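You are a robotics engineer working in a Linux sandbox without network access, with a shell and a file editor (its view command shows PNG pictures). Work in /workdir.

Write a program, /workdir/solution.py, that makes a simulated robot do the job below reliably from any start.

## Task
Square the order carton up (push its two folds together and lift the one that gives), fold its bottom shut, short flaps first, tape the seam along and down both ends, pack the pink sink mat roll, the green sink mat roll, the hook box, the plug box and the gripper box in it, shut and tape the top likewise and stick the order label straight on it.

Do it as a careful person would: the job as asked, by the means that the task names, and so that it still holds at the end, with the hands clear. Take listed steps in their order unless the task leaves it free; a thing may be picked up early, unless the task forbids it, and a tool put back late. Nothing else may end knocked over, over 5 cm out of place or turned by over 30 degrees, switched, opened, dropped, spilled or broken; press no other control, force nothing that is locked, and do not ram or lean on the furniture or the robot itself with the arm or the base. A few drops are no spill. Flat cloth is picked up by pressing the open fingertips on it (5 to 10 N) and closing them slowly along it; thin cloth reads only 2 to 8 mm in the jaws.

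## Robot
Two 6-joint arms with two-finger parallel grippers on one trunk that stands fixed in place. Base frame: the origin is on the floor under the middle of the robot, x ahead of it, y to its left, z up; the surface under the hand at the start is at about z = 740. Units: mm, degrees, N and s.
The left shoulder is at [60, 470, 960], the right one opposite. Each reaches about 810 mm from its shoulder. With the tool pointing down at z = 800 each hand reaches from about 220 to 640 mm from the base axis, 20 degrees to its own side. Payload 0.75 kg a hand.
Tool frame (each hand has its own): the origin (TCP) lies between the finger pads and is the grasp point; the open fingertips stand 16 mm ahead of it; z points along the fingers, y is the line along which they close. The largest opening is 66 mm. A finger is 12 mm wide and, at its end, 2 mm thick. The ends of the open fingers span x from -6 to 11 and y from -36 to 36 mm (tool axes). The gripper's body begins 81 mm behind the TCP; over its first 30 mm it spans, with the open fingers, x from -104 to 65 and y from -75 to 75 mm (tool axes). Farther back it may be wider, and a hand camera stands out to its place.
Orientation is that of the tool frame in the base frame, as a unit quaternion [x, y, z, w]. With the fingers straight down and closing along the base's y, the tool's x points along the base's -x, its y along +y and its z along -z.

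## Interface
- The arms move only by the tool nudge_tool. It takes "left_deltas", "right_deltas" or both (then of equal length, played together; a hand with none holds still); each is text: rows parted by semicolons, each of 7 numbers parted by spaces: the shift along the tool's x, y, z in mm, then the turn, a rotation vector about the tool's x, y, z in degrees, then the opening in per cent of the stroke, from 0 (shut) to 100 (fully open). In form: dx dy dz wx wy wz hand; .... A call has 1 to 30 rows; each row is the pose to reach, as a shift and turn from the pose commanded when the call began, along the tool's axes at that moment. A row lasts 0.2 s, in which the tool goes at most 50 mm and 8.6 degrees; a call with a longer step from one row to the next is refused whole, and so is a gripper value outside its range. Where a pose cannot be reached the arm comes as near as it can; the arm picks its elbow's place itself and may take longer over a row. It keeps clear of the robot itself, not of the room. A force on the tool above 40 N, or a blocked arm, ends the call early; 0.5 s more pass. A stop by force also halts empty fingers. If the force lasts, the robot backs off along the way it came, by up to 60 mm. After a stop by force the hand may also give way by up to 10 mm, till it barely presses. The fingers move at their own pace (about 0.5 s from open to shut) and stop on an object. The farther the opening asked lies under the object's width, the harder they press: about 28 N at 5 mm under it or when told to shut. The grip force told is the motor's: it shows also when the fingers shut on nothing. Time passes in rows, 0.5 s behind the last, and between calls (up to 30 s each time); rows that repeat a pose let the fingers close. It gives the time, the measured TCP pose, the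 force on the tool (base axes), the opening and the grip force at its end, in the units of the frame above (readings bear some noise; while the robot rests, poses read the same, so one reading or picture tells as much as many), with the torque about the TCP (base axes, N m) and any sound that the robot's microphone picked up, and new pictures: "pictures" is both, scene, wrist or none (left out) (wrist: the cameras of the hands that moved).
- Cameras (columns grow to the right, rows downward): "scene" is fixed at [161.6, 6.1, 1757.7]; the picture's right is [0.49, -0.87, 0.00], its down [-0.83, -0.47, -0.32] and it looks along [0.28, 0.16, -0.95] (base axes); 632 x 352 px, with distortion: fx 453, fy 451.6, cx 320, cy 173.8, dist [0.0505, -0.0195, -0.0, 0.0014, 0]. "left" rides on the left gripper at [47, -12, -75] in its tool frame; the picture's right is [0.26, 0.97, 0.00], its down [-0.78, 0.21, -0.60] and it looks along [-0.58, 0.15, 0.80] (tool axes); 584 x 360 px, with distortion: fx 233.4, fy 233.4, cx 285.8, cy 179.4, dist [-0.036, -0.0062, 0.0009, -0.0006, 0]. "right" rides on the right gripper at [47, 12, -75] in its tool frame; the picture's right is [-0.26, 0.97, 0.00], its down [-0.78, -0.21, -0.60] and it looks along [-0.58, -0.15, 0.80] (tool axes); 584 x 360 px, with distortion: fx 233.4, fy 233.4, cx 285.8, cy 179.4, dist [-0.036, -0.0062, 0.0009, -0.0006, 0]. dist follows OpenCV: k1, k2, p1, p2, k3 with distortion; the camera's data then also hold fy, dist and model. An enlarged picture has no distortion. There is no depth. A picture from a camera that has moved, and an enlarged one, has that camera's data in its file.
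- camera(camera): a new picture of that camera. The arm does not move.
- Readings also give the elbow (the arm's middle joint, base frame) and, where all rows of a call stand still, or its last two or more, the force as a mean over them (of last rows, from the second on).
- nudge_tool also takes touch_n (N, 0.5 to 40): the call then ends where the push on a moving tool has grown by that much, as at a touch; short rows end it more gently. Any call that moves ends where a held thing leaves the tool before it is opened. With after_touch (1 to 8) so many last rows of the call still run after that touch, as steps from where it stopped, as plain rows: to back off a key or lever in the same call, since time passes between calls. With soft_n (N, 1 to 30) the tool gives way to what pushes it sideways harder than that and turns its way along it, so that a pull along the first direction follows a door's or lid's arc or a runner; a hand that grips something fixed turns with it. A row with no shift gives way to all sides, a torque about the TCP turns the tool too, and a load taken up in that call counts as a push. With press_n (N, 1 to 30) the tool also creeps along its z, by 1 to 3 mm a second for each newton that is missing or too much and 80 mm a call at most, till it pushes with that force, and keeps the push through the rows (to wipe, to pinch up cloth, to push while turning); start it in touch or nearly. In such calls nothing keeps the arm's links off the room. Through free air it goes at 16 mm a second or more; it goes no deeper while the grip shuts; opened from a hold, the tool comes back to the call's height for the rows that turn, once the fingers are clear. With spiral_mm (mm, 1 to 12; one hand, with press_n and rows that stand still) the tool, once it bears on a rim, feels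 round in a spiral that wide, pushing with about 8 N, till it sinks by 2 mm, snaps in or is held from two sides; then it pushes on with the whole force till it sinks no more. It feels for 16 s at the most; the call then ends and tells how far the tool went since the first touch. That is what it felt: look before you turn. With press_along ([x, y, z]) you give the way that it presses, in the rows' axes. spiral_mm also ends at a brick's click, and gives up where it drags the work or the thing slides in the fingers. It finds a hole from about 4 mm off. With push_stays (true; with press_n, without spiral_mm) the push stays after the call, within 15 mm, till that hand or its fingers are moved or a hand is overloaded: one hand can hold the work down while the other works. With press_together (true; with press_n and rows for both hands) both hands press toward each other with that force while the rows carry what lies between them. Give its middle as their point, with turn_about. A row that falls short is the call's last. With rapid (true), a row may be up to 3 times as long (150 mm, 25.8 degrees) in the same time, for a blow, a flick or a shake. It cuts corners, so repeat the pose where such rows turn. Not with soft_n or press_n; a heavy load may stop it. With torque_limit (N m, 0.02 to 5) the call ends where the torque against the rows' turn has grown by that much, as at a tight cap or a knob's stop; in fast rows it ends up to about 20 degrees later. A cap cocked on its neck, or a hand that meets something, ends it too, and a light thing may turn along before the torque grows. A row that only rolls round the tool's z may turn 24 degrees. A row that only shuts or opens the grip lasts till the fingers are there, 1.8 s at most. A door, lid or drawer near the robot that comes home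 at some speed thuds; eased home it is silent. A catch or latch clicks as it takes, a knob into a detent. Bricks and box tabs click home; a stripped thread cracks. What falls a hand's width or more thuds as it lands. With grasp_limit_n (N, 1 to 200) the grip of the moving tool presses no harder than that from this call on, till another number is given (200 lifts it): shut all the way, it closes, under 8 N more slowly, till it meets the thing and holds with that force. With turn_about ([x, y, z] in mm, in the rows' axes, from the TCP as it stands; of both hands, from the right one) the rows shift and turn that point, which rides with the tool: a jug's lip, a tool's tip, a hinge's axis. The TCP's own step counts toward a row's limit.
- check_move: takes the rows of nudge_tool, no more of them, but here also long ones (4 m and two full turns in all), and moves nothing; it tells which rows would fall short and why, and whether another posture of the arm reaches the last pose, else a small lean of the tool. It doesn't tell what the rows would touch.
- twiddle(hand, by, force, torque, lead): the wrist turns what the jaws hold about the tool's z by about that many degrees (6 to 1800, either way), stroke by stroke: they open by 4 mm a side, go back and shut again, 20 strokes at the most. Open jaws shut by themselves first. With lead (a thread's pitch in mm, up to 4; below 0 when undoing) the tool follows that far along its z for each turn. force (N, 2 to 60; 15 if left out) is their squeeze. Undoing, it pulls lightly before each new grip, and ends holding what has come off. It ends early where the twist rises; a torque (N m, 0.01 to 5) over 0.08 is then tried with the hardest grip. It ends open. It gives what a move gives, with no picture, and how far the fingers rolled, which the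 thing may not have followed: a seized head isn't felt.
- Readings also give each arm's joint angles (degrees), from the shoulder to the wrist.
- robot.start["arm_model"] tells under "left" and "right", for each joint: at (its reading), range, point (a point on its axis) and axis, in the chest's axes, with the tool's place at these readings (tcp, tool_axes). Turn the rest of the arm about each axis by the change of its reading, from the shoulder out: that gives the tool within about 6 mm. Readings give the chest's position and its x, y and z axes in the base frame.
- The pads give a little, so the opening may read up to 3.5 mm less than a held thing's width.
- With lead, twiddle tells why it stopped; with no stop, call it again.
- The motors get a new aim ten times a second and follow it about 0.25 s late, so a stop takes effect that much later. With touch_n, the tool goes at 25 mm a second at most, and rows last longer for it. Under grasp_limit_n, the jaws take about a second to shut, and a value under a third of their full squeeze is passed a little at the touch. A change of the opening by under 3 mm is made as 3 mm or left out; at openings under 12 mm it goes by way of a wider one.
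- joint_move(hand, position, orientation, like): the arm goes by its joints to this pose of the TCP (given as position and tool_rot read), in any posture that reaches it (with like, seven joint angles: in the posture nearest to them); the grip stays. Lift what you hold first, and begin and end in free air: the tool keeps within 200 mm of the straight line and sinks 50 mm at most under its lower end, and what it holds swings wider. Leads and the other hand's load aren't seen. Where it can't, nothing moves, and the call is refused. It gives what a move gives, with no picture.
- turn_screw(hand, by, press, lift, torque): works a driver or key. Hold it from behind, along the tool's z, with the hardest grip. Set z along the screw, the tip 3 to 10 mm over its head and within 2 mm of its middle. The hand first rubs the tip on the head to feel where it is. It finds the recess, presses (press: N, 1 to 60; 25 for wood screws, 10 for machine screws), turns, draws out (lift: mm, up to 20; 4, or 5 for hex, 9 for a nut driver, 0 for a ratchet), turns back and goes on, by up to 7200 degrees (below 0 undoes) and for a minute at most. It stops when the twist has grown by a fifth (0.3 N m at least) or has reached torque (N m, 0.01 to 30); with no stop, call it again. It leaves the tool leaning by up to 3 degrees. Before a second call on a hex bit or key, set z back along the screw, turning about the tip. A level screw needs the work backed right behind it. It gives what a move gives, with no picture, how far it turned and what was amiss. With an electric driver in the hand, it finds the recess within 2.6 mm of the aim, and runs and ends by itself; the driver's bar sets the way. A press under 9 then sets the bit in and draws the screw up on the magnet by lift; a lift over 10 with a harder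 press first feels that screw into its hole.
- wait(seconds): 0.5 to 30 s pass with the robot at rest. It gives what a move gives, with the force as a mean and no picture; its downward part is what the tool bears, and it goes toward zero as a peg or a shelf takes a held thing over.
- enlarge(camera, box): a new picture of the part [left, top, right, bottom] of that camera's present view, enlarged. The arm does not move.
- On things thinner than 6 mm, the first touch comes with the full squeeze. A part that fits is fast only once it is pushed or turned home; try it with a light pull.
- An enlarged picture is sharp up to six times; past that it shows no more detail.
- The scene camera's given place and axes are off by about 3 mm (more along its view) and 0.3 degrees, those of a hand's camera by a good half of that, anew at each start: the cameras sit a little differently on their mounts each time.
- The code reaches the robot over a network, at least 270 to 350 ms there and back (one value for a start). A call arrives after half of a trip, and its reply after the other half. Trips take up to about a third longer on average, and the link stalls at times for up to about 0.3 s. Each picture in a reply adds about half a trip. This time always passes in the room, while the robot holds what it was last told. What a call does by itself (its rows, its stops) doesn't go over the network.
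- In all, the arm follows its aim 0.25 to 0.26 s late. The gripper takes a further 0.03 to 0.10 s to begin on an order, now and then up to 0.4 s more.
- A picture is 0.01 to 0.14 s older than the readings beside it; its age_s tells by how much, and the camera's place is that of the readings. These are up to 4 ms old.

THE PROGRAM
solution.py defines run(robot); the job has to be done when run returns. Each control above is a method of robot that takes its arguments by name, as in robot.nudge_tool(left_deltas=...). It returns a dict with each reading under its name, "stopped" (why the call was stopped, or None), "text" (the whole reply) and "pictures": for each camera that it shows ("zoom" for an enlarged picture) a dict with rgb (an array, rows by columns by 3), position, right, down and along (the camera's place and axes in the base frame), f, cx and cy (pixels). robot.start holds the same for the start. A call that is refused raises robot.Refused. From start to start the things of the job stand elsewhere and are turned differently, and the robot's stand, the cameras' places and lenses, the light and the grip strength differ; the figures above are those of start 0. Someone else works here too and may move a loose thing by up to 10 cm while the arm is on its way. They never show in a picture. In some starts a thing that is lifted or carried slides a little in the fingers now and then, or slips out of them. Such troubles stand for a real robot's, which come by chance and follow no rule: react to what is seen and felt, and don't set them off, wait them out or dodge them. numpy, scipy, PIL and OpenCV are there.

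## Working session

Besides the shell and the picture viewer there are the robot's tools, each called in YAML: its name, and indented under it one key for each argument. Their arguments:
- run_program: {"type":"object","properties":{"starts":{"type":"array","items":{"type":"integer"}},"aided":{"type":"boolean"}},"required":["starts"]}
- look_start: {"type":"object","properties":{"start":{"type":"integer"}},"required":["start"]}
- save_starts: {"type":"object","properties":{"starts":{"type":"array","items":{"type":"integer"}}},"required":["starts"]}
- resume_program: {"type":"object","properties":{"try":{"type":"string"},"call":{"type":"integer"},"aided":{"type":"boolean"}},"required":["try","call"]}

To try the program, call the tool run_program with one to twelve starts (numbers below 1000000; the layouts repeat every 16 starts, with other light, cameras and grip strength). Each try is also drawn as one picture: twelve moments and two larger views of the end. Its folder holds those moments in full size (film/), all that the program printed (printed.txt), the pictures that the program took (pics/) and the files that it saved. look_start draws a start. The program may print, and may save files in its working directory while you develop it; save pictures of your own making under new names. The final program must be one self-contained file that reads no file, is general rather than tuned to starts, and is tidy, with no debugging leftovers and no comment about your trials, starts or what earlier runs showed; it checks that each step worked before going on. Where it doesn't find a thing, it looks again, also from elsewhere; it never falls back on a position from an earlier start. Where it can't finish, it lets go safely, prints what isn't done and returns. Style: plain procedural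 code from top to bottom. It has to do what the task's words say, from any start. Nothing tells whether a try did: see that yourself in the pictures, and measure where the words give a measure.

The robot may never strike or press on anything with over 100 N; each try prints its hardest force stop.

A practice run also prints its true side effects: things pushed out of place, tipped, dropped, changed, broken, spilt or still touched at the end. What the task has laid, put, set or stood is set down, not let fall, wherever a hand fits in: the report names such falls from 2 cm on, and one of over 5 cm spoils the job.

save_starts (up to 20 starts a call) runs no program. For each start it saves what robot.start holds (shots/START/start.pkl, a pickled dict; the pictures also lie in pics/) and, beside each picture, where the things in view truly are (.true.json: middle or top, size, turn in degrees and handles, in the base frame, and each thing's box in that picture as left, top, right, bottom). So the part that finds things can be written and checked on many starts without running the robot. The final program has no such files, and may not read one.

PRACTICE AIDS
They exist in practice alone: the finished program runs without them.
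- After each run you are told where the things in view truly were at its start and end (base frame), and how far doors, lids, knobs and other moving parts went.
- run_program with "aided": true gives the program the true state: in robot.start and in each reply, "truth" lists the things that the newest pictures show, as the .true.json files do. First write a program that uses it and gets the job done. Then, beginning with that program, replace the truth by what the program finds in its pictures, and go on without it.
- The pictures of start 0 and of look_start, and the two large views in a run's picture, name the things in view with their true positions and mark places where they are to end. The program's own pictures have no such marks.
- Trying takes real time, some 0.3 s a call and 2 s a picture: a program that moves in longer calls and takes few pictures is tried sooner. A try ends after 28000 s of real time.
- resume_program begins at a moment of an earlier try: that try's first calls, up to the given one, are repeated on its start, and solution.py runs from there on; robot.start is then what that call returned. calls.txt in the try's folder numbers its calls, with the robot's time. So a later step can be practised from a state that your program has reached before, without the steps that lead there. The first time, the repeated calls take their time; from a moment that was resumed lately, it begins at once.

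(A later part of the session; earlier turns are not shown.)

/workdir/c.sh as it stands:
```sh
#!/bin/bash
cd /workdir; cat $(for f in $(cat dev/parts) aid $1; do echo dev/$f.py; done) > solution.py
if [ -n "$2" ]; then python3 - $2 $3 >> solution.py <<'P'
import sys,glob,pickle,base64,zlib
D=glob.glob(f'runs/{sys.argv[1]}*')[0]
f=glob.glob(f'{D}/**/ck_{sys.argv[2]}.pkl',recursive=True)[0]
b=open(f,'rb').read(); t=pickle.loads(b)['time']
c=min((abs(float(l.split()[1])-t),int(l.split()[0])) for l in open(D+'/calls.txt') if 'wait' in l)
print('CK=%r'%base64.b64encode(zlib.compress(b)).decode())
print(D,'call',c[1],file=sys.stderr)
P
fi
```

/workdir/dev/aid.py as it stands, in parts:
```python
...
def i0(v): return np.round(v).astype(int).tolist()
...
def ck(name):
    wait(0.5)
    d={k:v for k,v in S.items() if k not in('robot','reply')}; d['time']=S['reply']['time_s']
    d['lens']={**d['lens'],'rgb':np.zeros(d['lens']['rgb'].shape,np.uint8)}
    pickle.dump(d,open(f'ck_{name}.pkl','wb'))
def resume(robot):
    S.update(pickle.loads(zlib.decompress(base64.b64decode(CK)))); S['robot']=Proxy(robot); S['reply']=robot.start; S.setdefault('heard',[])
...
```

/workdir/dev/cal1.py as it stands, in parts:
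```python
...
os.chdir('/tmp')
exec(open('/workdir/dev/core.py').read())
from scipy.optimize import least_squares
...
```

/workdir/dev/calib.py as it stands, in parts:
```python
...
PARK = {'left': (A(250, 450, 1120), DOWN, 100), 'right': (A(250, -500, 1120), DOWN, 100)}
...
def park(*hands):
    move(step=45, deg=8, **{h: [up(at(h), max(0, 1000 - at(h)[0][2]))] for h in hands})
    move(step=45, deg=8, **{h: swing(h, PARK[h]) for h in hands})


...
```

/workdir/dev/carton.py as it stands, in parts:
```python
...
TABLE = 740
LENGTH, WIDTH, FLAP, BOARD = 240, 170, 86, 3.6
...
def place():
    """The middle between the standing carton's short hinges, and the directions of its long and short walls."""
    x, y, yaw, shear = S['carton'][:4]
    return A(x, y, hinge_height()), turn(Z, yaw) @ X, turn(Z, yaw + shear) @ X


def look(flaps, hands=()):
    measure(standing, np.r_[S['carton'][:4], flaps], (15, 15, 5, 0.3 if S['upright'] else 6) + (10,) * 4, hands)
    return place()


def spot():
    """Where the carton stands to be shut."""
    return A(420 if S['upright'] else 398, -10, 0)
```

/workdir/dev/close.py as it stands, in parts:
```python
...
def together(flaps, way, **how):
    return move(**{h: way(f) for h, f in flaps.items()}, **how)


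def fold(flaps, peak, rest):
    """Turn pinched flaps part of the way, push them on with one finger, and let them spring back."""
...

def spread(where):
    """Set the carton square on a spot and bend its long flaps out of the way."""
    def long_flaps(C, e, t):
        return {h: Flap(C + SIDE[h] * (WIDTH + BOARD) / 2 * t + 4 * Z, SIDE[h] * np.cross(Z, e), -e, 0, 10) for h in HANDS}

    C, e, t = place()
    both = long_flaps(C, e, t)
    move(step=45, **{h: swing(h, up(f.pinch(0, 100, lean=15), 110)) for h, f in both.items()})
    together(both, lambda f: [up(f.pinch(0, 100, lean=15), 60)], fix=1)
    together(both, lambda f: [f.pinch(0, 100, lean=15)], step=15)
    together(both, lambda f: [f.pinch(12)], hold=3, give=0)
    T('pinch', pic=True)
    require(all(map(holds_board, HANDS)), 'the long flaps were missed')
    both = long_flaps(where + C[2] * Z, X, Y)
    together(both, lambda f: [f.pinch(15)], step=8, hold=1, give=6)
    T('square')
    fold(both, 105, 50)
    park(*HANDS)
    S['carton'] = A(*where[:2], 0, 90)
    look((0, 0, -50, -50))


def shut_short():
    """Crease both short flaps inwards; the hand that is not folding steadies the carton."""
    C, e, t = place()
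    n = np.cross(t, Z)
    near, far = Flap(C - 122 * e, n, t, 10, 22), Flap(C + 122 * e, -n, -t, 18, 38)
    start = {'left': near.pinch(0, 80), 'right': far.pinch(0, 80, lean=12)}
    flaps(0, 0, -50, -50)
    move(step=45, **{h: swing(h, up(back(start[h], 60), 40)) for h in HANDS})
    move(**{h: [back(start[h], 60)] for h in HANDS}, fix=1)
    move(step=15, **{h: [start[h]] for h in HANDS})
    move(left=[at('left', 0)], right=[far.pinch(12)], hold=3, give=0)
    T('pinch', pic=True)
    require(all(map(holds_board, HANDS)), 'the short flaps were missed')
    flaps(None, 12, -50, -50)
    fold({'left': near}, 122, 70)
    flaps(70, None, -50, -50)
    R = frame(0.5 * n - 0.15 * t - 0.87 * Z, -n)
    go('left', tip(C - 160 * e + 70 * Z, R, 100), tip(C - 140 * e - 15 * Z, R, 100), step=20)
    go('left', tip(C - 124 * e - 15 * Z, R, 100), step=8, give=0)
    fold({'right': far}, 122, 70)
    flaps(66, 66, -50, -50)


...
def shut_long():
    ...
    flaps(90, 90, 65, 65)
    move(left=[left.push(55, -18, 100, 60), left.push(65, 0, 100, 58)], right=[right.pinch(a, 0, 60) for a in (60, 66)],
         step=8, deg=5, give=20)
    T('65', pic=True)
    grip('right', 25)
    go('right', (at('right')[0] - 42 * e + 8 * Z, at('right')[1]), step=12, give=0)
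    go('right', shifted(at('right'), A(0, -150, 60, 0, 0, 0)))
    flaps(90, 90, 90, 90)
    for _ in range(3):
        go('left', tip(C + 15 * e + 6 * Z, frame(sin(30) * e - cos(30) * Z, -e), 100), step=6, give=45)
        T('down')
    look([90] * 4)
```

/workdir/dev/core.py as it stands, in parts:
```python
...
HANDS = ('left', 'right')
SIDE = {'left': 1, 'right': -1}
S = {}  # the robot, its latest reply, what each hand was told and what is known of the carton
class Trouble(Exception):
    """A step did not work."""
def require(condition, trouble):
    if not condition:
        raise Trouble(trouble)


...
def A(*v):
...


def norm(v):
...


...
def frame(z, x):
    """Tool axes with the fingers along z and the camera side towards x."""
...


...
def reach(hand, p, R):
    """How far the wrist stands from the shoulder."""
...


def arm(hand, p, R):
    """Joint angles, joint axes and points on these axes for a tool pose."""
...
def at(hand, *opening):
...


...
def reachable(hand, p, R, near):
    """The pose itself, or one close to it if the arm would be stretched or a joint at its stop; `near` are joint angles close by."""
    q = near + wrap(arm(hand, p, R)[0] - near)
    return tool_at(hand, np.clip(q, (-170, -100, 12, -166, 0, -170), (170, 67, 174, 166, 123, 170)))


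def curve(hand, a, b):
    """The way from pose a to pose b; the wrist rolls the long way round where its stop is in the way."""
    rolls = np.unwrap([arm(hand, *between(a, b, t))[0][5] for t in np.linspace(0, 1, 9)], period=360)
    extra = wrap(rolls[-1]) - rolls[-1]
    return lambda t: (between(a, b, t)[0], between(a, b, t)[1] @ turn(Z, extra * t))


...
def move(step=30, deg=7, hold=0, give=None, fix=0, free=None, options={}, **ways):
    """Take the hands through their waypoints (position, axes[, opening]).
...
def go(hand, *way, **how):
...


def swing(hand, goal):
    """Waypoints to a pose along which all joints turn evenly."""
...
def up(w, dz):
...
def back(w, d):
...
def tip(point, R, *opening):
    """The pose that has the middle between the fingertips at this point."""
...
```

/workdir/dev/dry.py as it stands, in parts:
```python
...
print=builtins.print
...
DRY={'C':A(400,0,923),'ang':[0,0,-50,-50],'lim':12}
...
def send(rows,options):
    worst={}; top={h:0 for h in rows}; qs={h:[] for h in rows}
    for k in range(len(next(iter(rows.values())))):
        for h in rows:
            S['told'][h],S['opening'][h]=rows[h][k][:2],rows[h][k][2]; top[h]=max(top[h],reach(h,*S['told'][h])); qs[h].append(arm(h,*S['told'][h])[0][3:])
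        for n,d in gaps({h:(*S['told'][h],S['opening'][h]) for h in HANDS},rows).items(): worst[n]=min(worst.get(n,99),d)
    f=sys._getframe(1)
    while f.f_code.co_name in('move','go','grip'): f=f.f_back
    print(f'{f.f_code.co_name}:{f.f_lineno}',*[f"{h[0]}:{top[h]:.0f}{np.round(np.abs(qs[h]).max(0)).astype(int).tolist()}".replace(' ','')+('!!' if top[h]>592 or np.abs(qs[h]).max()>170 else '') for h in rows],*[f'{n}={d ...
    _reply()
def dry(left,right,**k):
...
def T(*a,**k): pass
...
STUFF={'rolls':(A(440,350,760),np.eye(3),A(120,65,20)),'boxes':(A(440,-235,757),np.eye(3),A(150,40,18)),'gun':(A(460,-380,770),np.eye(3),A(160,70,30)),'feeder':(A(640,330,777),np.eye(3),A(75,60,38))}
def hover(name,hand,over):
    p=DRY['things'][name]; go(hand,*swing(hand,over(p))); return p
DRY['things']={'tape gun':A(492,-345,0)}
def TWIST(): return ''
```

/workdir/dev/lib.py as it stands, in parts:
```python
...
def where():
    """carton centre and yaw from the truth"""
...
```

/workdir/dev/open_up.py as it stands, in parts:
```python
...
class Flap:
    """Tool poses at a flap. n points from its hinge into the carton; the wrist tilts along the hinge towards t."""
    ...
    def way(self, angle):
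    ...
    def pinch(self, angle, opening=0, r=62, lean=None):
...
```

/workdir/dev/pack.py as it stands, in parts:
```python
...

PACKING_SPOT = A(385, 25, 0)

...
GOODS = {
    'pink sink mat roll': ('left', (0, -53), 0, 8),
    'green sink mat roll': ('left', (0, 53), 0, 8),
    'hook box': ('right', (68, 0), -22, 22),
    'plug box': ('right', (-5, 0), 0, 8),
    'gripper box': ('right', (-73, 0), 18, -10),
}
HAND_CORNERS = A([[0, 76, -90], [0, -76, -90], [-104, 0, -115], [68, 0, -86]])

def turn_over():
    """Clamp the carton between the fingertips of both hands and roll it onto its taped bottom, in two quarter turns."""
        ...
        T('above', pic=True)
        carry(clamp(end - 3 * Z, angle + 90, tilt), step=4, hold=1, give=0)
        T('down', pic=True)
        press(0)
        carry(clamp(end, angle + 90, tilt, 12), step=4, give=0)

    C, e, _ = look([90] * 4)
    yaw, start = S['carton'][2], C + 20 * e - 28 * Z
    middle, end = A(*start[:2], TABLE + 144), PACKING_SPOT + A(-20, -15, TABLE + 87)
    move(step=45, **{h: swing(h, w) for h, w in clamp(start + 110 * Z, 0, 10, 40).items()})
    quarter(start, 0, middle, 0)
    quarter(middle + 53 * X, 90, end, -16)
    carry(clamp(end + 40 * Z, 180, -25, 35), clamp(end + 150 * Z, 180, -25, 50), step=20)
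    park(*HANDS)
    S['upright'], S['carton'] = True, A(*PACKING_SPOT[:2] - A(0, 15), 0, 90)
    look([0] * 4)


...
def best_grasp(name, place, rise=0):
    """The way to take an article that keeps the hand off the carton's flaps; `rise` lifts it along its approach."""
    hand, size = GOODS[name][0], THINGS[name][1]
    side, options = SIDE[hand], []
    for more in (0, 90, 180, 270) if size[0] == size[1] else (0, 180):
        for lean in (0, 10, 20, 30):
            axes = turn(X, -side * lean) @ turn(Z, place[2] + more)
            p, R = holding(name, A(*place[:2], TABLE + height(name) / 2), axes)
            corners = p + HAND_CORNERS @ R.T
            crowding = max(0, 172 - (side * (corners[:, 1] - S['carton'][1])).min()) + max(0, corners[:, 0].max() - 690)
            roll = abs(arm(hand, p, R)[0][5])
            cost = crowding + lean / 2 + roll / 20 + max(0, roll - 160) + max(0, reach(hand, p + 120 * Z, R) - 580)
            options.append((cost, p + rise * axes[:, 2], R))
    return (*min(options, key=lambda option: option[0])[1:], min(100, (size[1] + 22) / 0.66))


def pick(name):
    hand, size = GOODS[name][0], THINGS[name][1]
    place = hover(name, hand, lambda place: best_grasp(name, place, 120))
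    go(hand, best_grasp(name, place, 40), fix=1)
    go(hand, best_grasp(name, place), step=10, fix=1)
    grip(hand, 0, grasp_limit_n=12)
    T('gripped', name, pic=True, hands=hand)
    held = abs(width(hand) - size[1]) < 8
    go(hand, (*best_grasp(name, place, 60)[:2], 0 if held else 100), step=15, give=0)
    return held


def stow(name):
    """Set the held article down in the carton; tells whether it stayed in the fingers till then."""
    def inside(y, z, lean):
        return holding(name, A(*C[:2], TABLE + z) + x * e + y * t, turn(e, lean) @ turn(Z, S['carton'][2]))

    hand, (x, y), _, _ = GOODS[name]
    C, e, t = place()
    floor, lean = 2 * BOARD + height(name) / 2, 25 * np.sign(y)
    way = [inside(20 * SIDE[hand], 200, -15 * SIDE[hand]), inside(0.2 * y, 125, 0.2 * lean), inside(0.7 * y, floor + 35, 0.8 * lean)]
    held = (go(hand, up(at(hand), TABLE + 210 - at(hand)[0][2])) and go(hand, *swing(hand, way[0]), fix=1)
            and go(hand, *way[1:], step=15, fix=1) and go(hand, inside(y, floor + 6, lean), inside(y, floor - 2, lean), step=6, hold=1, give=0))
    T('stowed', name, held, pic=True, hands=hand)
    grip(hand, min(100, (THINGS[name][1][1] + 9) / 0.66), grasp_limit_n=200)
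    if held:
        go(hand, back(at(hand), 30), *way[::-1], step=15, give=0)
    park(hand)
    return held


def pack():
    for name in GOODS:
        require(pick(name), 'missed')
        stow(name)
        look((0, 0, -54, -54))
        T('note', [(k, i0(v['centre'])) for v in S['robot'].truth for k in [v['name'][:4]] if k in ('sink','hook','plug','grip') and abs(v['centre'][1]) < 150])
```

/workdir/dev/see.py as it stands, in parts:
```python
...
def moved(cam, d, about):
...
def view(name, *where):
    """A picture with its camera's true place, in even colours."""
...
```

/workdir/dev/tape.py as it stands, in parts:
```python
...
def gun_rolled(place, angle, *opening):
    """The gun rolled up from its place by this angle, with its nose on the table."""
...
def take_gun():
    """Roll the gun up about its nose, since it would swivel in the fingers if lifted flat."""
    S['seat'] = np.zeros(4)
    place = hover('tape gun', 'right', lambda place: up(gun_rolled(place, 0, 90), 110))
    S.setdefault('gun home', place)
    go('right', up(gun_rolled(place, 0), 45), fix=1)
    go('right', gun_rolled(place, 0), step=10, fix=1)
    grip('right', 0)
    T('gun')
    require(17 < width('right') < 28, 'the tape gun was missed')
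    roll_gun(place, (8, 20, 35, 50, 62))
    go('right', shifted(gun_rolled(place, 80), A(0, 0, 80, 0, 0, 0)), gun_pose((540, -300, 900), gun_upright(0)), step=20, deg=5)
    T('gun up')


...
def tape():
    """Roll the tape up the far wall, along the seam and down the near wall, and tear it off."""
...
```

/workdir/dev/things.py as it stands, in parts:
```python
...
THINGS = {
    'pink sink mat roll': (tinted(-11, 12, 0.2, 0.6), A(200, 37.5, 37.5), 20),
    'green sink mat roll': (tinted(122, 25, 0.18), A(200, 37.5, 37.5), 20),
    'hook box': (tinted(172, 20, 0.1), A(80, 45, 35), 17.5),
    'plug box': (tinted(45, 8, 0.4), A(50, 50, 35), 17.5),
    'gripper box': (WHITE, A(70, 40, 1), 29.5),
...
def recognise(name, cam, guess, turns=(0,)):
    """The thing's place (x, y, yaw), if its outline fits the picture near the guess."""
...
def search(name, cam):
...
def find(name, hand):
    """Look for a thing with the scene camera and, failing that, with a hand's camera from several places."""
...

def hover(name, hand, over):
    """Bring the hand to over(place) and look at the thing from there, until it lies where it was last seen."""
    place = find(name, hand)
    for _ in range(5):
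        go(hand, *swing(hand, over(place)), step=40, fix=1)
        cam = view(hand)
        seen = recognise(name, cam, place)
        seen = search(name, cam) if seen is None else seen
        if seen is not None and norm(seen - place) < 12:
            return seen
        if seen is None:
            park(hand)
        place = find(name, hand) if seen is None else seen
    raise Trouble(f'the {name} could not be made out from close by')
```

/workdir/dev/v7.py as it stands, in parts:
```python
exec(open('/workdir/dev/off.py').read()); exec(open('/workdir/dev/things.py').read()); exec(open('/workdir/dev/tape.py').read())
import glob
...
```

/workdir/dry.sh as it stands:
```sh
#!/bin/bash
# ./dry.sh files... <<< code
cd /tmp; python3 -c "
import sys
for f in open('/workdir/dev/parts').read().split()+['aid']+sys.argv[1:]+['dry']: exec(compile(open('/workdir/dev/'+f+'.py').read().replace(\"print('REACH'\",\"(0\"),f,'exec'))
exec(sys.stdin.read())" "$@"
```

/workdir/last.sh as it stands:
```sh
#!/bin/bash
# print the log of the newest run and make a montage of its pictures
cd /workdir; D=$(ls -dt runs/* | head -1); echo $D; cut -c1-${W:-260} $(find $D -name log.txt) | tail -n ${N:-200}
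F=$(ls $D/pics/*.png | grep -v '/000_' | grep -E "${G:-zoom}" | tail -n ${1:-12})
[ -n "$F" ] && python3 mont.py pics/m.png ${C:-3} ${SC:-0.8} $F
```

```bash
cd /workdir; python3 - <<'P'
s=open('/workdir/dev/pack.py').read()
s=s.replace("PACKING_SPOT = A(385, 25, 0)","PACKING_SPOT = A(378, 5, 0)").replace("(0, -53), 0, 8","(0, -38), 0, 10").replace("(0, 53), 0, 8","(0, 38), 0, 10")
s=s.replace("(68, 0), -22, 22","(68, 0), -22, 25").replace("(-5, 0), 0, 8","(-5, 0), 0, 10").replace("(-73, 0), 18, -10","(-73, 0), 18, -7")
s=s.replace("25 * np.sign(y)","13 * np.sign(y)")
s=s.replace("A(-20, -15, TABLE + 87)","A(-20, 0, TABLE + 87)").replace("A(*PACKING_SPOT[:2] - A(0, 15), 0, 90)","A(*PACKING_SPOT[:2], 0, 90)")
s=s.replace('''def pack():
    for name in GOODS:
''','''def part_rolls():
    """Open the left hand between the rolls, to make a lane for the boxes."""
    C, e, _ = place()
    low = tip(A(*C[:2], TABLE + 20), frame(0.18 * e - Z, -e), 0)
    go('left', *swing('left', up(low, 170)), fix=1)
    go('left', up(low, 50), fix=1)
    go('left', low, *[(*low[:2], opening) for opening in range(10, 101, 10)], step=10, give=0)
    T('parted', pic=True, hands='left')
    go('left', up(at('left', 60), 5), up(at('left', 60), 170), step=15, give=0)
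    park('left')


def pack():
    for name in GOODS:
        if name == 'hook box':
            part_rolls()
''')
open('/workdir/dev/pack.py','w').write(s)
s=open('/workdir/dev/core.py').read()
s=s.replace("(170, 67, 174,","(170, 68.5, 174,")
open('/workdir/dev/core.py','w').write(s)
s=open('/workdir/dev/dry.py').read()
s=s.replace("qs[h].append(arm(h,*S['told'][h])[0][3:])","qs[h].append(arm(h,*S['told'][h])[0][3:]); sh[h]=max(sh[h],arm(h,*S['told'][h])[0][1])").replace("worst={}; top=","sh={h:0 for h in rows}; worst={}; top=")
s=s.replace(">170 else '') for",">165 else '')+(f' SH{sh[h]:.0f}' if sh[h]>64 else '') for")
open('/workdir/dev/dry.py','w').write(s)
P
./dry.sh <<E | grep -vE "^(pick|hover|park)[^=SM]*$"
S['upright']=True; S['carton']=A(378,5,0,90); C=place()[0]
dry(PARK['left'],PARK['right'],ang=[0,0,-54,-54],C=C,more={k:STUFF[k] for k in ('gun','feeder')}); DRY['lim']=14
DRY['things'].update({'pink sink mat roll':A(464,300,11),'green sink mat roll':A(426,419,2),'hook box':A(350,-221,-3),'plug box':A(447,-239,0),'gripper box':A(560,-231,80)})
_g=gaps
def gaps(p,m): return {k:v for k,v in _g(p,m,True).items() if k[1:]!='.f-table'}
for n in GOODS: print(n); pick(n); stow(n)
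part_rolls()
E
```

```text
pink sink mat roll
stow:111 l:450[8,64,42]
stow:111 l:515[6,64,55]
stow:112 l:554[8,70,61] l.f-rightW=9 l.f-rightF=9
stow:112 l:538[4,52,61] l.f-rightW=-2 l.f-rightF=-2 l.rail-rightF=2 l.rail-rightW=9
stow:114 l:538[2,46,61] l.rail-rightF=2 l.f-rightW=4 l.f-rightF=9 l.rail-rightW=9
stow:116 l:554[8,70,61] l.f-rightW=7 l.f-rightF=9
green sink mat roll
stow:111 l:384[3,58,13]
stow:111 l:515[2,60,55]
stow:112 l:557[14,75,63] l.f-leftW=9 l.f-leftF=9
stow:112 l:554[16,74,64] SH65 l.f-leftW=-2 l.f-leftF=-2 l.rail-leftF=2 l.rail-leftW=9
stow:114 l:551[16,72,64] SH65 l.rail-leftF=2 l.f-leftW=4 l.f-leftF=9 l.rail-leftW=9
stow:116 l:557[16,76,64] SH64 l.f-leftW=7 l.f-leftF=9
hook box
pick:94 r:263[149,11,160] r.f-gun=0 r.d405-plat=2 r.d405-rightF=8 r.rail-gun=10
pick:95 r:263[149,11,159] r.rail-gun=10
pick:98 r:263[148,11,153] r.f-gun=0 r.d405-plat=6 r.rail-gun=11
stow:111 r:296[27,31,76]
stow:111 r:520[16,52,65]
stow:112 r:560[25,66,71]
stow:112 r:552[26,58,73] SH66 r.rail-rightW=8 r.rail-leftW=8 r.rail-leftF=9 r.rail-rightF=9
stow:114 r:551[26,55,73] SH66 r.rail-leftW=8 r.rail-rightW=9 r.rail-leftF=9 r.rail-rightF=9
stow:116 r:560[26,66,73] r.rail-rightW=9 r.rail-leftW=9 r.rail-rightF=10 r.rail-leftF=10
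plug box
pick:93 r:433[8,51,39] r.rail-rightF=11
pick:94 r:423[9,41,40] r.rail-rightF=11 r.f-gun=12
pick:98 r:427[9,45,40] r.rail-rightF=11
stow:111 r:461[7,65,37]
stow:111 r:521[6,64,56]
stow:112 r:563[9,75,63]
stow:112 r:552[10,65,64] SH64 r.rail-leftW=9 r.rail-rightW=9 r.rail-leftF=9 r.rail-rightF=9
stow:114 r:551[10,62,64] SH64 r.rail-leftW=9 r.rail-rightW=9 r.rail-leftF=9 r.rail-rightF=9
stow:116 r:563[10,75,64]
gripper box
stow:111 r:563[6,84,121]
stow:111 r:562[15,83,118]
stow:112 r:567[13,85,58] r.cam-nearF=6
stow:112 r:557[6,75,57] SH66 r.cam-nearF=6 r.rail-rightW=8 r.rail-leftW=9 r.rail-rightF=9
stow:114 r:555[6,71,57] SH66 r.cam-nearF=6 r.rail-rightW=8 r.rail-leftW=9 r.rail-rightF=9
stow:116 r:567[15,85,58] SH64 r.cam-nearF=6
part_rolls:125 l:572[9,103,59]
part_rolls:126 l:564[10,79,63]
part_rolls:127 l:545[10,64,64] l.rail-leftW=9 l.rail-rightW=9 l.rail-leftF=9 l.rail-rightF=9
part_rolls:129 l:572[10,84,64] l.rail-leftF=10 l.rail-rightF=10 l.rail-leftW=10 l.rail-rightW=10
```

```bash
cd /workdir; python3 - <<'P'
s=open('/workdir/dev/pack.py').read()
s=s.replace("(0, -38), 0, 10","(0, -35), 0, 10").replace("(0, 38), 0, 10","(0, 35), 0, 12").replace("13 * np.sign(y)","16 * np.sign(y)").replace("(-73, 0), 18, -7","(-71, 0), 18, -7")
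s=s.replace("""            roll = abs(arm(hand, p, R)[0][5])
            cost = crowding + lean / 2 + roll / 20 + max(0, roll - 160) + max(0, reach(hand, p + 120 * Z, R) - 580)
""","""            cost = crowding + lean / 2 + strain(hand, p, R) + strain(hand, p + 120 * Z, R)
""")
open('/workdir/dev/pack.py','w').write(s)
s=open('/workdir/dev/core.py').read()
s=s.replace('''def curve(hand''','''def strain(hand, p, R):
    """A measure of how awkward a pose is for the arm."""
    q = arm(hand, p, R)[0]
    over = A(q[1] - 64, abs(q[3]) - 70, 25 - q[4], abs(q[5]) - 155, reach(hand, p, R) - 580)
    return np.maximum(over, 0).sum() + abs(q[5]) / 40


def curve(hand''')
open('/workdir/dev/core.py','w').write(s)
P
cat > /tmp/d.py <<E
S['upright']=True; S['carton']=A(378,5,0,90); C=place()[0]
dry(PARK['left'],PARK['right'],ang=[0,0,-54,-54],C=C,more={k:STUFF[k] for k in ('gun','feeder')}); DRY['lim']=8
DRY['things'].update({'pink sink mat roll':A(464,300,11),'green sink mat roll':A(426,419,2),'hook box':A(350,-221,-3),'plug box':A(447,-239,0),'gripper box':A(560,-231,80)})
_g=gaps
def gaps(p,m): return {k:v for k,v in _g(p,m,True).items() if k[1:]!='.f-table'}
def width(h): return THINGS[n][1][1]
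for n in GOODS: print(n); pick(n); stow(n)
E
./dry.sh < /tmp/d.py | grep -E "=|!!|MISS|^[a-z ]*$|pick:95"
cat > dev/e39.py <<'E'
def run(robot):
    resume(robot)
    turn_over(); ck('l'); spread(PACKING_SPOT); ck('m'); pack(); ck('n')
E
./c.sh e39 063 k
```

```text
pink sink mat roll
green sink mat roll
stow:111 l:560[19,77,65] SH68 l.rail-leftF=8
stow:113 l:559[19,76,65] SH68 l.rail-leftF=8
hook box
pick:92 r:473[14,83,152] r.rail-rightF=-1 r.f-rightF=6
pick:93 r:466[15,74,153] r.rail-rightF=-2
pick:97 r:468[15,78,153] r.rail-rightF=-2
plug box
gripper boxruns/063_start1 call 273
```

```bash
cd /workdir; sed -i 's/(0, -35), 0, 10/(0, -33), 0, 10/; s/(0, 35), 0, 12/(0, 33), 0, 16/; s/16 \* np.sign(y)/15 * np.sign(y)/; s/\[0, 76, -90\], \[0, -76, -90\], \[-104, 0, -115\], \[68, 0, -86\]/[0, 80, -73], [0, -80, -73], [-110, 0, -90], [72, 0, -73]/; s/max(0, 172 -/max(0, 175 -/; s/cost = crowding +/cost = 2 * crowding +/' dev/pack.py; ./dry.sh < /tmp/d.py | grep -E "=|!!|MISS|^[a-z ]*$|SH6[6-9]"; ./c.sh e39 063 k
```

```text
pink sink mat roll
green sink mat roll
stow:111 l:551[22,73,68] SH66 l.rail-leftF=5
stow:113 l:550[22,71,68] SH66 l.rail-leftF=5
hook box
stow:111 r:552[26,58,73] SH66
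stow:113 r:551[26,55,73] SH66
plug box
pick:93 r:402[8,33,23] r.f-gun=0
gripper box
stow:111 r:558[6,75,57] SH66
stow:113 r:556[6,71,56] SH66runs/063_start1 call 273
```

resume_program:
  try: "063_start1"
  call: 273
  aided: true

```text
start 1: the program crashed; ended at 773 s after 122 calls; force stops 0; side effects: none; picture: runs/068_start1/film.png
truly, at the start (base frame, mm): sink mat roll middle [464.0, 300.0, 760.0], turned -169.0 degrees; order carton inside top [351.0, 92.0, 828.0], turned -93.0 degrees; sink mat roll middle [426.0, 419.0, 760.0], turned 2.0 degrees; hook box middle [350.0, -241.0, 757.0], turned -23.0 degrees; plug box middle [447.0, -239.0, 757.0], turned -1.0 degrees; gripper box middle [533.0, -231.0, 755.0], turned 5.0 degrees; order label middle [645.0, 316.0, 815.0], turned -77.0 degrees; order carton back bottom flap middle [294.0, -75.0, 752.0], turned to 0.0 degrees (shut 90.0, open 0.0); order carton back wall middle [388.0, -80.0, 752.0], turned to 178.0 degrees (shut 90.0, open 0.0); order carton back top flap middle [482.0, -84.0, 752.0], turned to 0.0 degrees (shut 90.0, open 0.0); order carton left bottom flap middle [308.0, 129.0, 749.0], turned to 0.0 degrees (shut 90.0, open 0.0); order carton front bottom flap middle [302.0, 94.0, 742.0], turned to 0.0 degrees (shut 90.0, open 0.0); order carton left wall middle [397.0, 125.0, 749.0], turned to 2.0 degrees (shut 90.0, open 0.0); order carton front top flap middle [490.0, 86.0, 742.0], turned to 0.0 degrees (shut 90.0, open 0.0); order carton left top flap middle [487.0, 121.0, 749.0], turned to 0.0 degrees (shut 90.0, open 0.0); red tape gun middle [454.0, -369.0, 769.0], turned -5.0 degrees
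truly, at the end (base frame, mm): order carton middle [372.0, 86.0, 792.0], turned 1.0 degrees; sink mat roll middle [376.0, -58.0, 767.0], turned -177.0 degrees; order carton inside top [373.0, -1.0, 748.0], turned 1.0 degrees; sink mat roll middle [374.0, 57.0, 768.0], turned 1.0 degrees; hook box middle [353.0, -157.0, 757.0], turned -18.0 degrees; plug box middle [446.0, -254.0, 757.0], turned -9.0 degrees; gripper box middle [533.0, -231.0, 755.0], turned 5.0 degrees; order label middle [645.0, 316.0, 815.0], turned -77.0 degrees; order carton back top flap middle [374.0, -124.0, 867.0], turned to -56.6 degrees (shut 90.0, open 0.0); order carton back wall middle [374.0, -88.0, 792.0], turned to 90.0 degrees (shut 90.0, open 0.0); red tape gun middle [458.0, -366.0, 769.0], turned -7.0 degrees; order carton back bottom flap middle [373.0, -45.0, 742.0], turned to 90.1 degrees (shut 90.0, open 0.0); door lever middle [139.0, 672.0, 1021.0], turned to -0.0 degrees (shut 0.0, open 40.0); order carton left bottom flap middle [294.0, -2.0, 745.0], turned to 89.8 degrees (shut 90.0, open 0.0); order carton right bottom flap middle [452.0, 0.0, 745.0], turned to 89.8 degrees (shut 90.0, open 0.0); order carton left wall middle [251.0, -2.0, 792.0], turned to 90.0 degrees (shut 90.0, open 0.0)
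truly, parts that move: order carton back bottom flap turns from 90 (shut) to 0 (open) degrees: 0 at the start, 0 to 90.2 on the way, 90.1 at the end; order carton back wall turns from 90 (shut) to 0 (open) degrees: 178 at the start, 89.9 to 178 on the way, 90 at the end; order carton back top flap turns from 90 (shut) to 0 (open) degrees: 0 at the start, -108.2 to 0.3 on the way, -56.6 at the end; order carton left bottom flap turns from 90 (shut) to 0 (open) degrees: 0 at the start, 0 to 90 on the way, 89.8 at the end; order carton front bottom flap turns from 90 (shut) to 0 (open) degrees: 0 at the start, 0 to 90.2 on the way, 90.1 at the end; order carton left wall turns from 90 (shut) to 0 (open) degrees: 2 at the start, 2 to 90.1 on the way, 90 at the end; order carton front top flap turns from 90 (shut) to 0 (open) degrees: 0 at the start, -105.9 to 2.2 on the way, -55.2 at the end; order carton left top flap turns from 90 (shut) to 0 (open) degrees: 0 at the start, 0 to 0 on the way, 0 at the end
Traceback (most recent call last):
  File "solution.py", line 1424, in run
    turn_over(); ck('l'); spread(PACKING_SPOT); ck('m'); pack(); ck('n')
                                                         ~~~~^^
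  File "solution.py", line 1358, in pack
    require(pick(name), 'missed')
    ~~~~~~~^^^^^^^^^^^^^^^^^^^^^^
  File "solution.py", line 19, in require
    raise Trouble(trouble)
<run_path>.Trouble: missed
```

```bash
cd /workdir; N=48 W=200 C=5 SC=0.5 ./last.sh 21
```

```text
runs/068_start1
  look standing [399,-17,-4,90,90,90,90,90] -> [399.5,-16.7,-3.8,90.7] [90,90,90,90] [[154,175]] ||  in[397,-16,921],176
clamp 208 t=559 |l p[430,87,897] m[3,-1,2] u[0,0,0] F[1,14,1] w66 |r p[411,-121,896] m[-1,3,1] u[0,0,0] F[-4,-15,1] w66 || BB=90 FB=90 LB=90 RB=90 sh=90 in[405,-15,921],176
lifted 208 t=562 |l p[427,87,974] m[1,-1,-1] u[0,0,0] F[4,10,-4] w66 |r p[408,-121,975] m[-4,3,0] u[0,0,0] F[2,-11,-4] w66 || BB=90 FB=90 LB=90 RB=90 sh=90 in[402,-15,999],176
rolled 208 t=568 |l p[420,89,977] m[0,1,2] u[0,0,0] F[4,12,-1] w66 |r p[413,-119,973] m[-6,4,-2] u[0,0,0] F[-4,-15,0] w66 || BB=90 FB=90 LB=90 RB=90 sh=90 in[389,-14,961],-46
above t=571 |l p[420,87,913] m[0,-1,4] u[0,0,-4] F[-3,18,3] w66 |r p[417,-121,909] m[-2,2,0] u[2,0,0] F[-4,-16,1] w66 || BB=90 FB=90 LB=90 RB=90 sh=90 in[391,-16,896],-40
down t=574 |l p[421,86,883] m[1,-1,2] u[0,0,0] F[-3,17,5] w66 |r p[419,-121,879] m[0,2,-2] u[0,0,0] F[-5,-16,1] w66 || BB=90 FB=90 LB=90 RB=90 sh=90 in[392,-17,866],-59
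clamp 208 t=582 |l p[472,83,885] m[-1,-4,1] u[0,0,0] F[-5,19,2] w66 |r p[475,-124,884] m[2,-1,0] u[0,0,0] F[0,-17,0] w66 || BB=90 FB=90 LB=90 sh=90 in[396,-20,864],136
lifted 208 t=585 |l p[470,84,972] m[-2,-3,-3] u[0,0,0] F[6,12,-3] w66 |r p[472,-123,971] m[0,0,-4] u[0,0,0] F[3,-13,-5] w66 || BB=90 FB=90 LB=90 sh=90 in[394,-19,952],-175
rolled 208 t=590 |l p[353,107,972] m[-5,-4,-3] u[0,0,0] F[2,13,-2] w66 |r p[355,-101,973] m[-3,0,-2] u[0,0,0] F[3,-12,-2] w66 || BB=90 FB=90 LB=90 sh=90 in[372,4,897],0
above t=594 |l p[356,106,851] m[-2,-5,-3] u[2,0,3] F[-3,18,3] w66 |r p[358,-102,854] m[0,-1,0] u[0,0,0] F[-3,-16,2] w66 || BB=90 FB=90 LB=90 sh=90 in[376,2,774],0
down t=597 |l p[360,107,827] m[2,-3,-1] u[0,0,0] F[-1,19,-3] w66 |r p[362,-101,829] m[4,-1,0] u[0,0,0] F[-2,-19,-1] w66 || BB=90 FB=90 LB=90 sh=90 in[379,4,748],0
  look standing [378,5,0,90,0,0,0,0] -> [379.6,0.7,0.2,90.0] [2,1,2,3] [[146,196]] ||  in[377,4,748],0
pinch t=621 |l p[377,99,901] m[-2,-1,-2] u[0,0,0] F[4,-9,1] w3 |r p[378,-96,902] m[-1,3,-1] u[0,0,0] F[4,8,0] w3 || BB=90 BT=-10 FB=90 FT=-10 sh=90 in[377,3,749],1
square t=623 |l p[375,106,900] m[-3,-2,-3] u[3,2,3] F[3,-7,0] w3 |r p[375,-94,902] m[-3,4,-1] u[3,-4,1] F[4,7,0] w3 || BB=90 BT=-12 FB=90 FT=-12 sh=90 in[373,7,748],0
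p45 t=625 |l p[374,130,889] m[-4,-6,2] u[0,0,0] F[0,-7,2] w3 |r p[374,-123,887] m[-4,3,0] u[0,0,0] F[1,7,2] w3 || BB=90 BT=-42 FB=90 FT=-43 sh=90 in[372,7,750],0
fold 45 t=629 |l p[376,166,900] m[0,-8,3] u[0,8,-3] F[-4,-1,2] w66 |r p[374,-155,900] m[-2,8,3] u[2,-8,-3] F[-2,1,2] w66 || BB=90 BT=-37 FB=90 FT=-38 sh=90 in[371,5,748],0
fold 65 t=630 |l p[376,182,884] m[0,-3,1] u[0,11,-4] F[-2,-1,4] w66 |r p[374,-174,881] m[-2,2,-2] u[4,-10,0] F[-6,0,4] w66 || BB=90 BT=-66 FB=90 FT=-64 sh=90 in[372,5,748],0
fold 85 t=632 |l p[378,195,863] m[1,4,-2] u[-1,7,-2] F[-3,1,4] w66 |r p[377,-182,866] m[0,-1,1] u[3,-9,-1] F[-5,-1,4] w66 || BB=90 BT=-85 FB=90 FT=-89 sh=90 in[372,5,748],0
fold 105 t=633 |l p[378,193,844] m[2,4,0] u[-3,3,-2] F[0,-2,7] w66 |r p[380,-182,840] m[3,-3,-3] u[0,-7,2] F[0,2,7] w66 || BB=90 BT=-108 FB=90 FT=-106 RB=90 sh=90 in[372,5,748],0
  look standing [378,5,0,90,0,0,-50,-50] -> [372.4,4.6,0.0,90.0] [0,0,-53,-54] [[133,173]] || FT=-56 in[372,5,748],0
recognise pink sink mat roll scene [465.5,298.3,11.3] 155.0 156.0
recognise pink sink mat roll left [464.7,299.1,11.7] 128.0 142.0
gripped pink sink mat roll t=657 |l p[464,298,766] m[0,-1,-1] u[0,0,0] F[-1,1,3] w39 || FB=90 FT=-56 RB=90 sh=90 in[372,5,748],0
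stowed pink sink mat roll True t=672 |l p[375,-25,774] m[2,1,3] u[0,0,0] F[-1,2,2] w39 || BB=90 BT=-57 FB=90 LB=90 RB=90 sh=90 in[372,5,748],0
  look standing [372,5,0,90,0,0,-54,-54] -> [372.2,4.6,0.1,89.9] [-4,0,-53,-55] [[130,176]] || FT=-56 in[372,5,748],0
note [('sink',[373,-23,767])]
recognise green sink mat roll scene [428.0,417.9,1.6] 148.0 156.0
recognise green sink mat roll left [426.4,419.1,1.8] 102.0 114.0
gripped green sink mat roll t=696 |l p[425,421,765] m[-1,1,-2] u[0,0,0] F[0,0,4] w39 || FB=90 FT=-56 LB=90 RB=90 sh=90 in[372,5,748],0
stowed green sink mat roll True t=714 |l p[373,35,775] m[1,-1,3] u[0,0,0] F[1,0,1] w39 || BB=90 FB=90 FT=-56 LB=90 RB=90 sh=90 in[372,5,748],0
  look standing [372,5,0,90,0,0,-54,-54] -> [372.8,1.2,0.1,89.9] [0,0,-53,-55] [[136,175]] || FT=-55 in[372,1,748],0
note [('sink',[374,-27,767]),('sink',[373,38,767])]
parted t=740 |l p[374,1,775] m[4,0,-1] u[0,0,0] F[1,-3,4] w66 || BB=90 FB=90 FT=-55 LB=90 RB=90 sh=90 in[373,-1,748],1
recognise hook box scene [351.7,-241.0,-23.5] 50.0 50.0
recognise hook box right [352.4,-240.1,-22.9] 30.0 30.0
gripped hook box t=771 |r p[371,-247,770] m[-1,2,-2] u[0,0,0] F[0,0,1] w0 || BB=90 BT=-57 LB=90 RB=90 sh=90 in[373,-1,748],1
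```

View /workdir/pics/m.png

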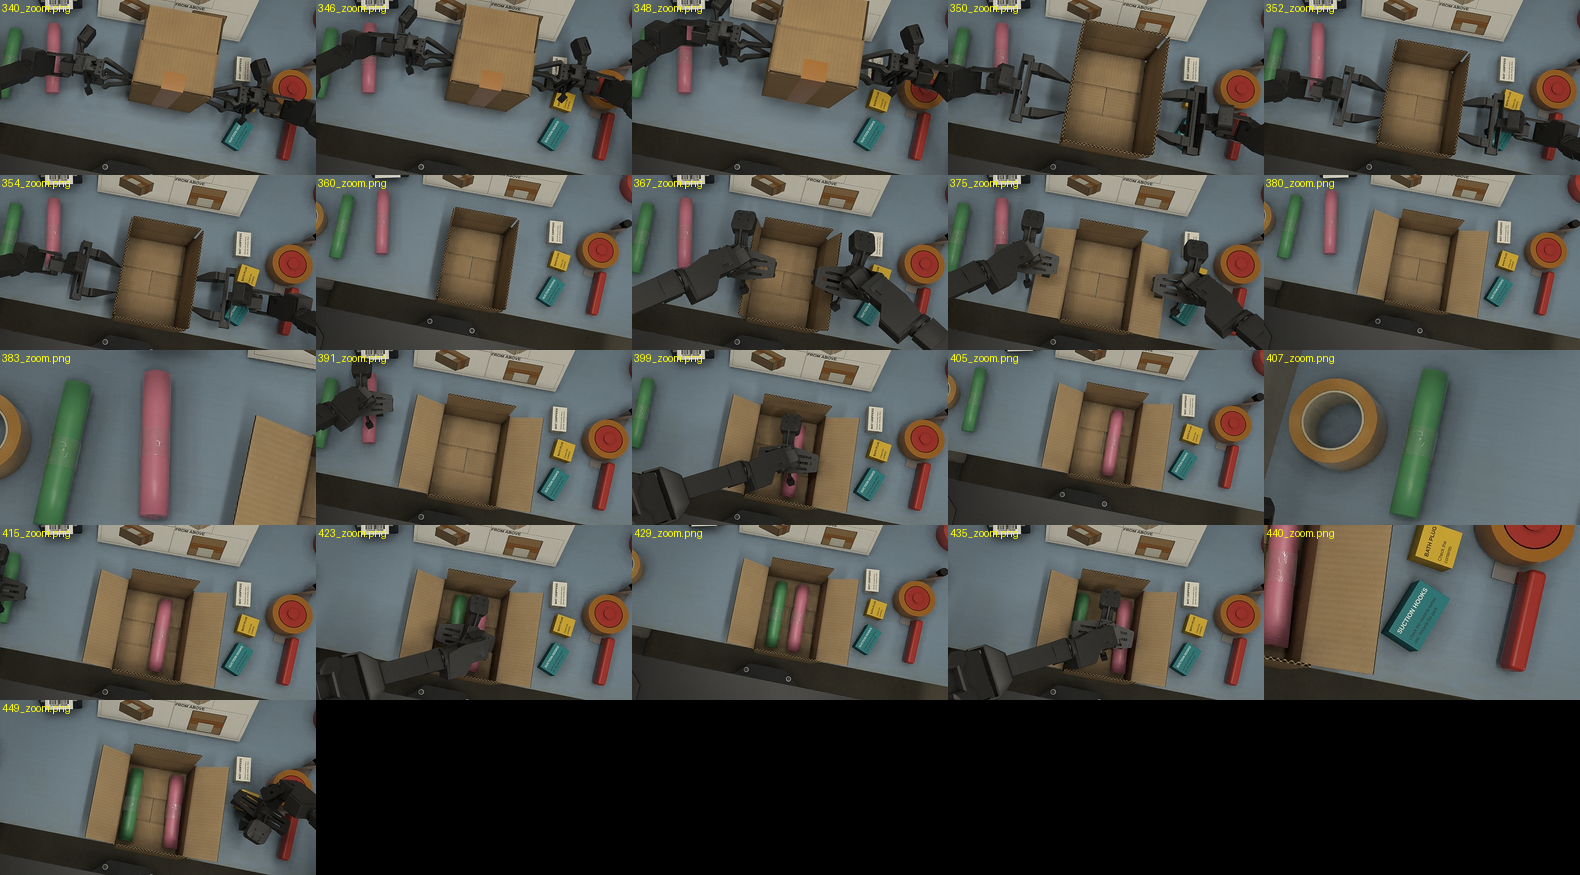

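```bash
cd /workdir
python3 - <<'P'
s=open('/workdir/dev/things.py').read()
a=s.index('def hover(')
s=s[:a]+'''def hover(name, hand, over):
    """Bring the hand down to over(place, rise), looking at the thing on the way; begin anew if it has moved."""
    place = find(name, hand)
    for _ in range(5):
        for rise in (120, 45):
            go(hand, *swing(hand, over(place, rise)), step=40, fix=1)
            seen = recognise(name, view(hand), place)
            T('note', 'hover', rise, WHERE(name))
            if seen is None or norm(seen - place) > 12:
                break
            place = seen
        else:
            return place
        go(hand, over(place, 120))
        place = search(name, view(hand))
        if place is None:
            park(hand)
            place = find(name, hand)
    raise Trouble(f'the {name} could not be made out from close by')
'''
open('/workdir/dev/things.py','w').write(s)
s=open('/workdir/dev/tape.py').read()
s=s.replace("""lambda place: up(gun_rolled(place, 0, 90), 110))
    S.setdefault('gun home', place)
    go('right', up(gun_rolled(place, 0), 45), fix=1)
""","""lambda place, rise: up(gun_rolled(place, 0, 90), rise + 10))
    S['gun home'] = place
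""")
open('/workdir/dev/tape.py','w').write(s)
s=open('/workdir/dev/pack.py').read()
s=s.replace("""lambda place: best_grasp(name, place, 120))
    go(hand, best_grasp(name, place, 40), fix=1)
""","""lambda place, rise: best_grasp(name, place, rise))
""")
s=s.replace("max(0, 175 -","max(0, 125 -").replace("(0, -33), 0, 10","(0, -28), 0, 10").replace("(0, 33), 0, 16","(0, 28), 0, 14").replace("look((0, 0, -54, -54))","look((0, 0, -18, -18))")
s=s.replace("""        require(pick(name), 'missed')
        stow(name)
""","""        for _ in range(3):
            if pick(name) and stow(name):
                break
""")
s=s.replace("TABLE + 210 -","TABLE + 230 -").replace("inside(20 * SIDE[hand], 200, -15 * SIDE[hand])","inside(15 * SIDE[hand], 222, -15 * SIDE[hand])").replace("inside(0.2 * y, 125, 0.2 * lean)","inside(0.2 * y, 130, 0.2 * lean)")
open('/workdir/dev/pack.py','w').write(s)
s=open('/workdir/dev/close.py').read()
a=s.index('def spread('); b=s.index('def shut_short')
s=s[:a]+'''def take_long_flaps(where):
    """Pinch both long flaps and set the carton square on a spot by them."""
    def long_flaps(C, e, t):
        return {h: Flap(C + SIDE[h] * (WIDTH + BOARD) / 2 * t + 4 * Z, SIDE[h] * np.cross(Z, e), -e, 0, 10) for h in HANDS}

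    C, e, t = place()
    both, angle = long_flaps(C, e, t), -S['carton'][6:].mean()
    move(step=45, **{h: swing(h, up(f.pinch(angle, 100, lean=15), 110)) for h, f in both.items()})
    together(both, lambda f: [up(f.pinch(angle, 100, lean=15), 60)], fix=1)
    together(both, lambda f: [f.pinch(angle, 100, lean=15)], step=15)
    together(both, lambda f: [f.pinch(max(12, angle))], hold=3, give=0)
    T('pinch', pic=True)
    require(all(map(holds_board, HANDS)), 'the long flaps were missed')
    both = long_flaps(where + C[2] * Z, X, Y)
    together(both, lambda f: [f.pinch(max(15, angle))], step=8, hold=1, give=6)
    T('square')
    S['carton'] = A(*where[:2], 0, 90)
    return both


def flare(where):
    """Bend the long flaps outwards a little, so that a hand fits between them."""
    both = take_long_flaps(where)
    together(both, lambda f: [f.pinch(a) for a in (25, 35, 46, 35, 20)], step=10, deg=5, give=0)
    together(both, lambda f: [f.pinch(20, 50)], hold=2, give=0)
    together(both, lambda f: [back(f.pinch(20, 50), 70)], step=15, give=0)
    park(*HANDS)
    look((0, 0, -18, -18))


def spread():
    """Bend the long flaps out of the short flaps' way."""
    fold(take_long_flaps(spot()), 105, 50)
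    park(*HANDS)
    look((0, 0, -50, -50))


'''+s[b:]
open('/workdir/dev/close.py','w').write(s)
open('/workdir/dev/aid.py','a').write('''def WHERE(name):
    return [i0(t['centre']) for t in S['robot'].truth if t['name'][-8:]==name[-8:]]
''')
open('/workdir/dev/dry.py','a').write('''def hover(name,hand,over):
    p=DRY['things'][name]; go(hand,*swing(hand,over(p,120))); go(hand,*swing(hand,over(p,45))); return p
''')
P
sed -i 's/-54,-54/-18,-18/; s/A(350,-221,-3)/A(353,-157,-18)/' /tmp/d.py;  ./dry.sh < /tmp/d.py | grep -E "=|!!|MISS|^[a-z ]*$|SH6[6-9]"
cat > dev/e39.py <<'E'
def run(robot):
    resume(robot)
    flare(PACKING_SPOT); ck('m'); pack(); ck('n'); spread(); ck('o')
E
./c.sh e39 068 l
```

```text
pink sink mat roll
stow:110 l:526[2,48,60] l.rail-rightF=6
stow:112 l:524[1,42,59] l.rail-rightF=6
green sink mat roll
stow:110 l:558[20,75,66] SH68 l.rail-leftF=5
stow:112 l:558[20,74,66] SH68 l.rail-leftF=5
stow:114 l:562[20,78,66] SH67
hook box
stow:109 r:531[33,84,141] r.f-rightF=5
stow:110 r:552[26,58,73] SH66
stow:112 r:551[26,55,73] SH66
plug box
gripper box
stow:110 r:558[6,75,57] SH66
stow:112 r:556[6,71,56] SH66runs/068_start1 call 309
```

```bash
cd /workdir; sed -i 's/(0, 28), 0, 14/(0, 26), -15, 10/; s/15 \* np.sign(y)/y \/ 2/' dev/pack.py; ./dry.sh < /tmp/d.py | grep -E "=|!!|MISS|^[a-z ]*$|SH6[6-9]" | head -8; ./c.sh e39 068 l
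```

```text
pink sink mat roll
stow:110 l:529[3,49,60] l.rail-rightF=5
stow:112 l:526[2,43,60] l.rail-rightF=5
green sink mat roll
stow:110 l:554[16,75,65] SH66 l.rail-leftF=5
stow:112 l:554[16,73,65] SH66 l.rail-leftF=5
hook box
stow:109 r:531[33,84,141] r.f-rightF=5runs/068_start1 call 309
```

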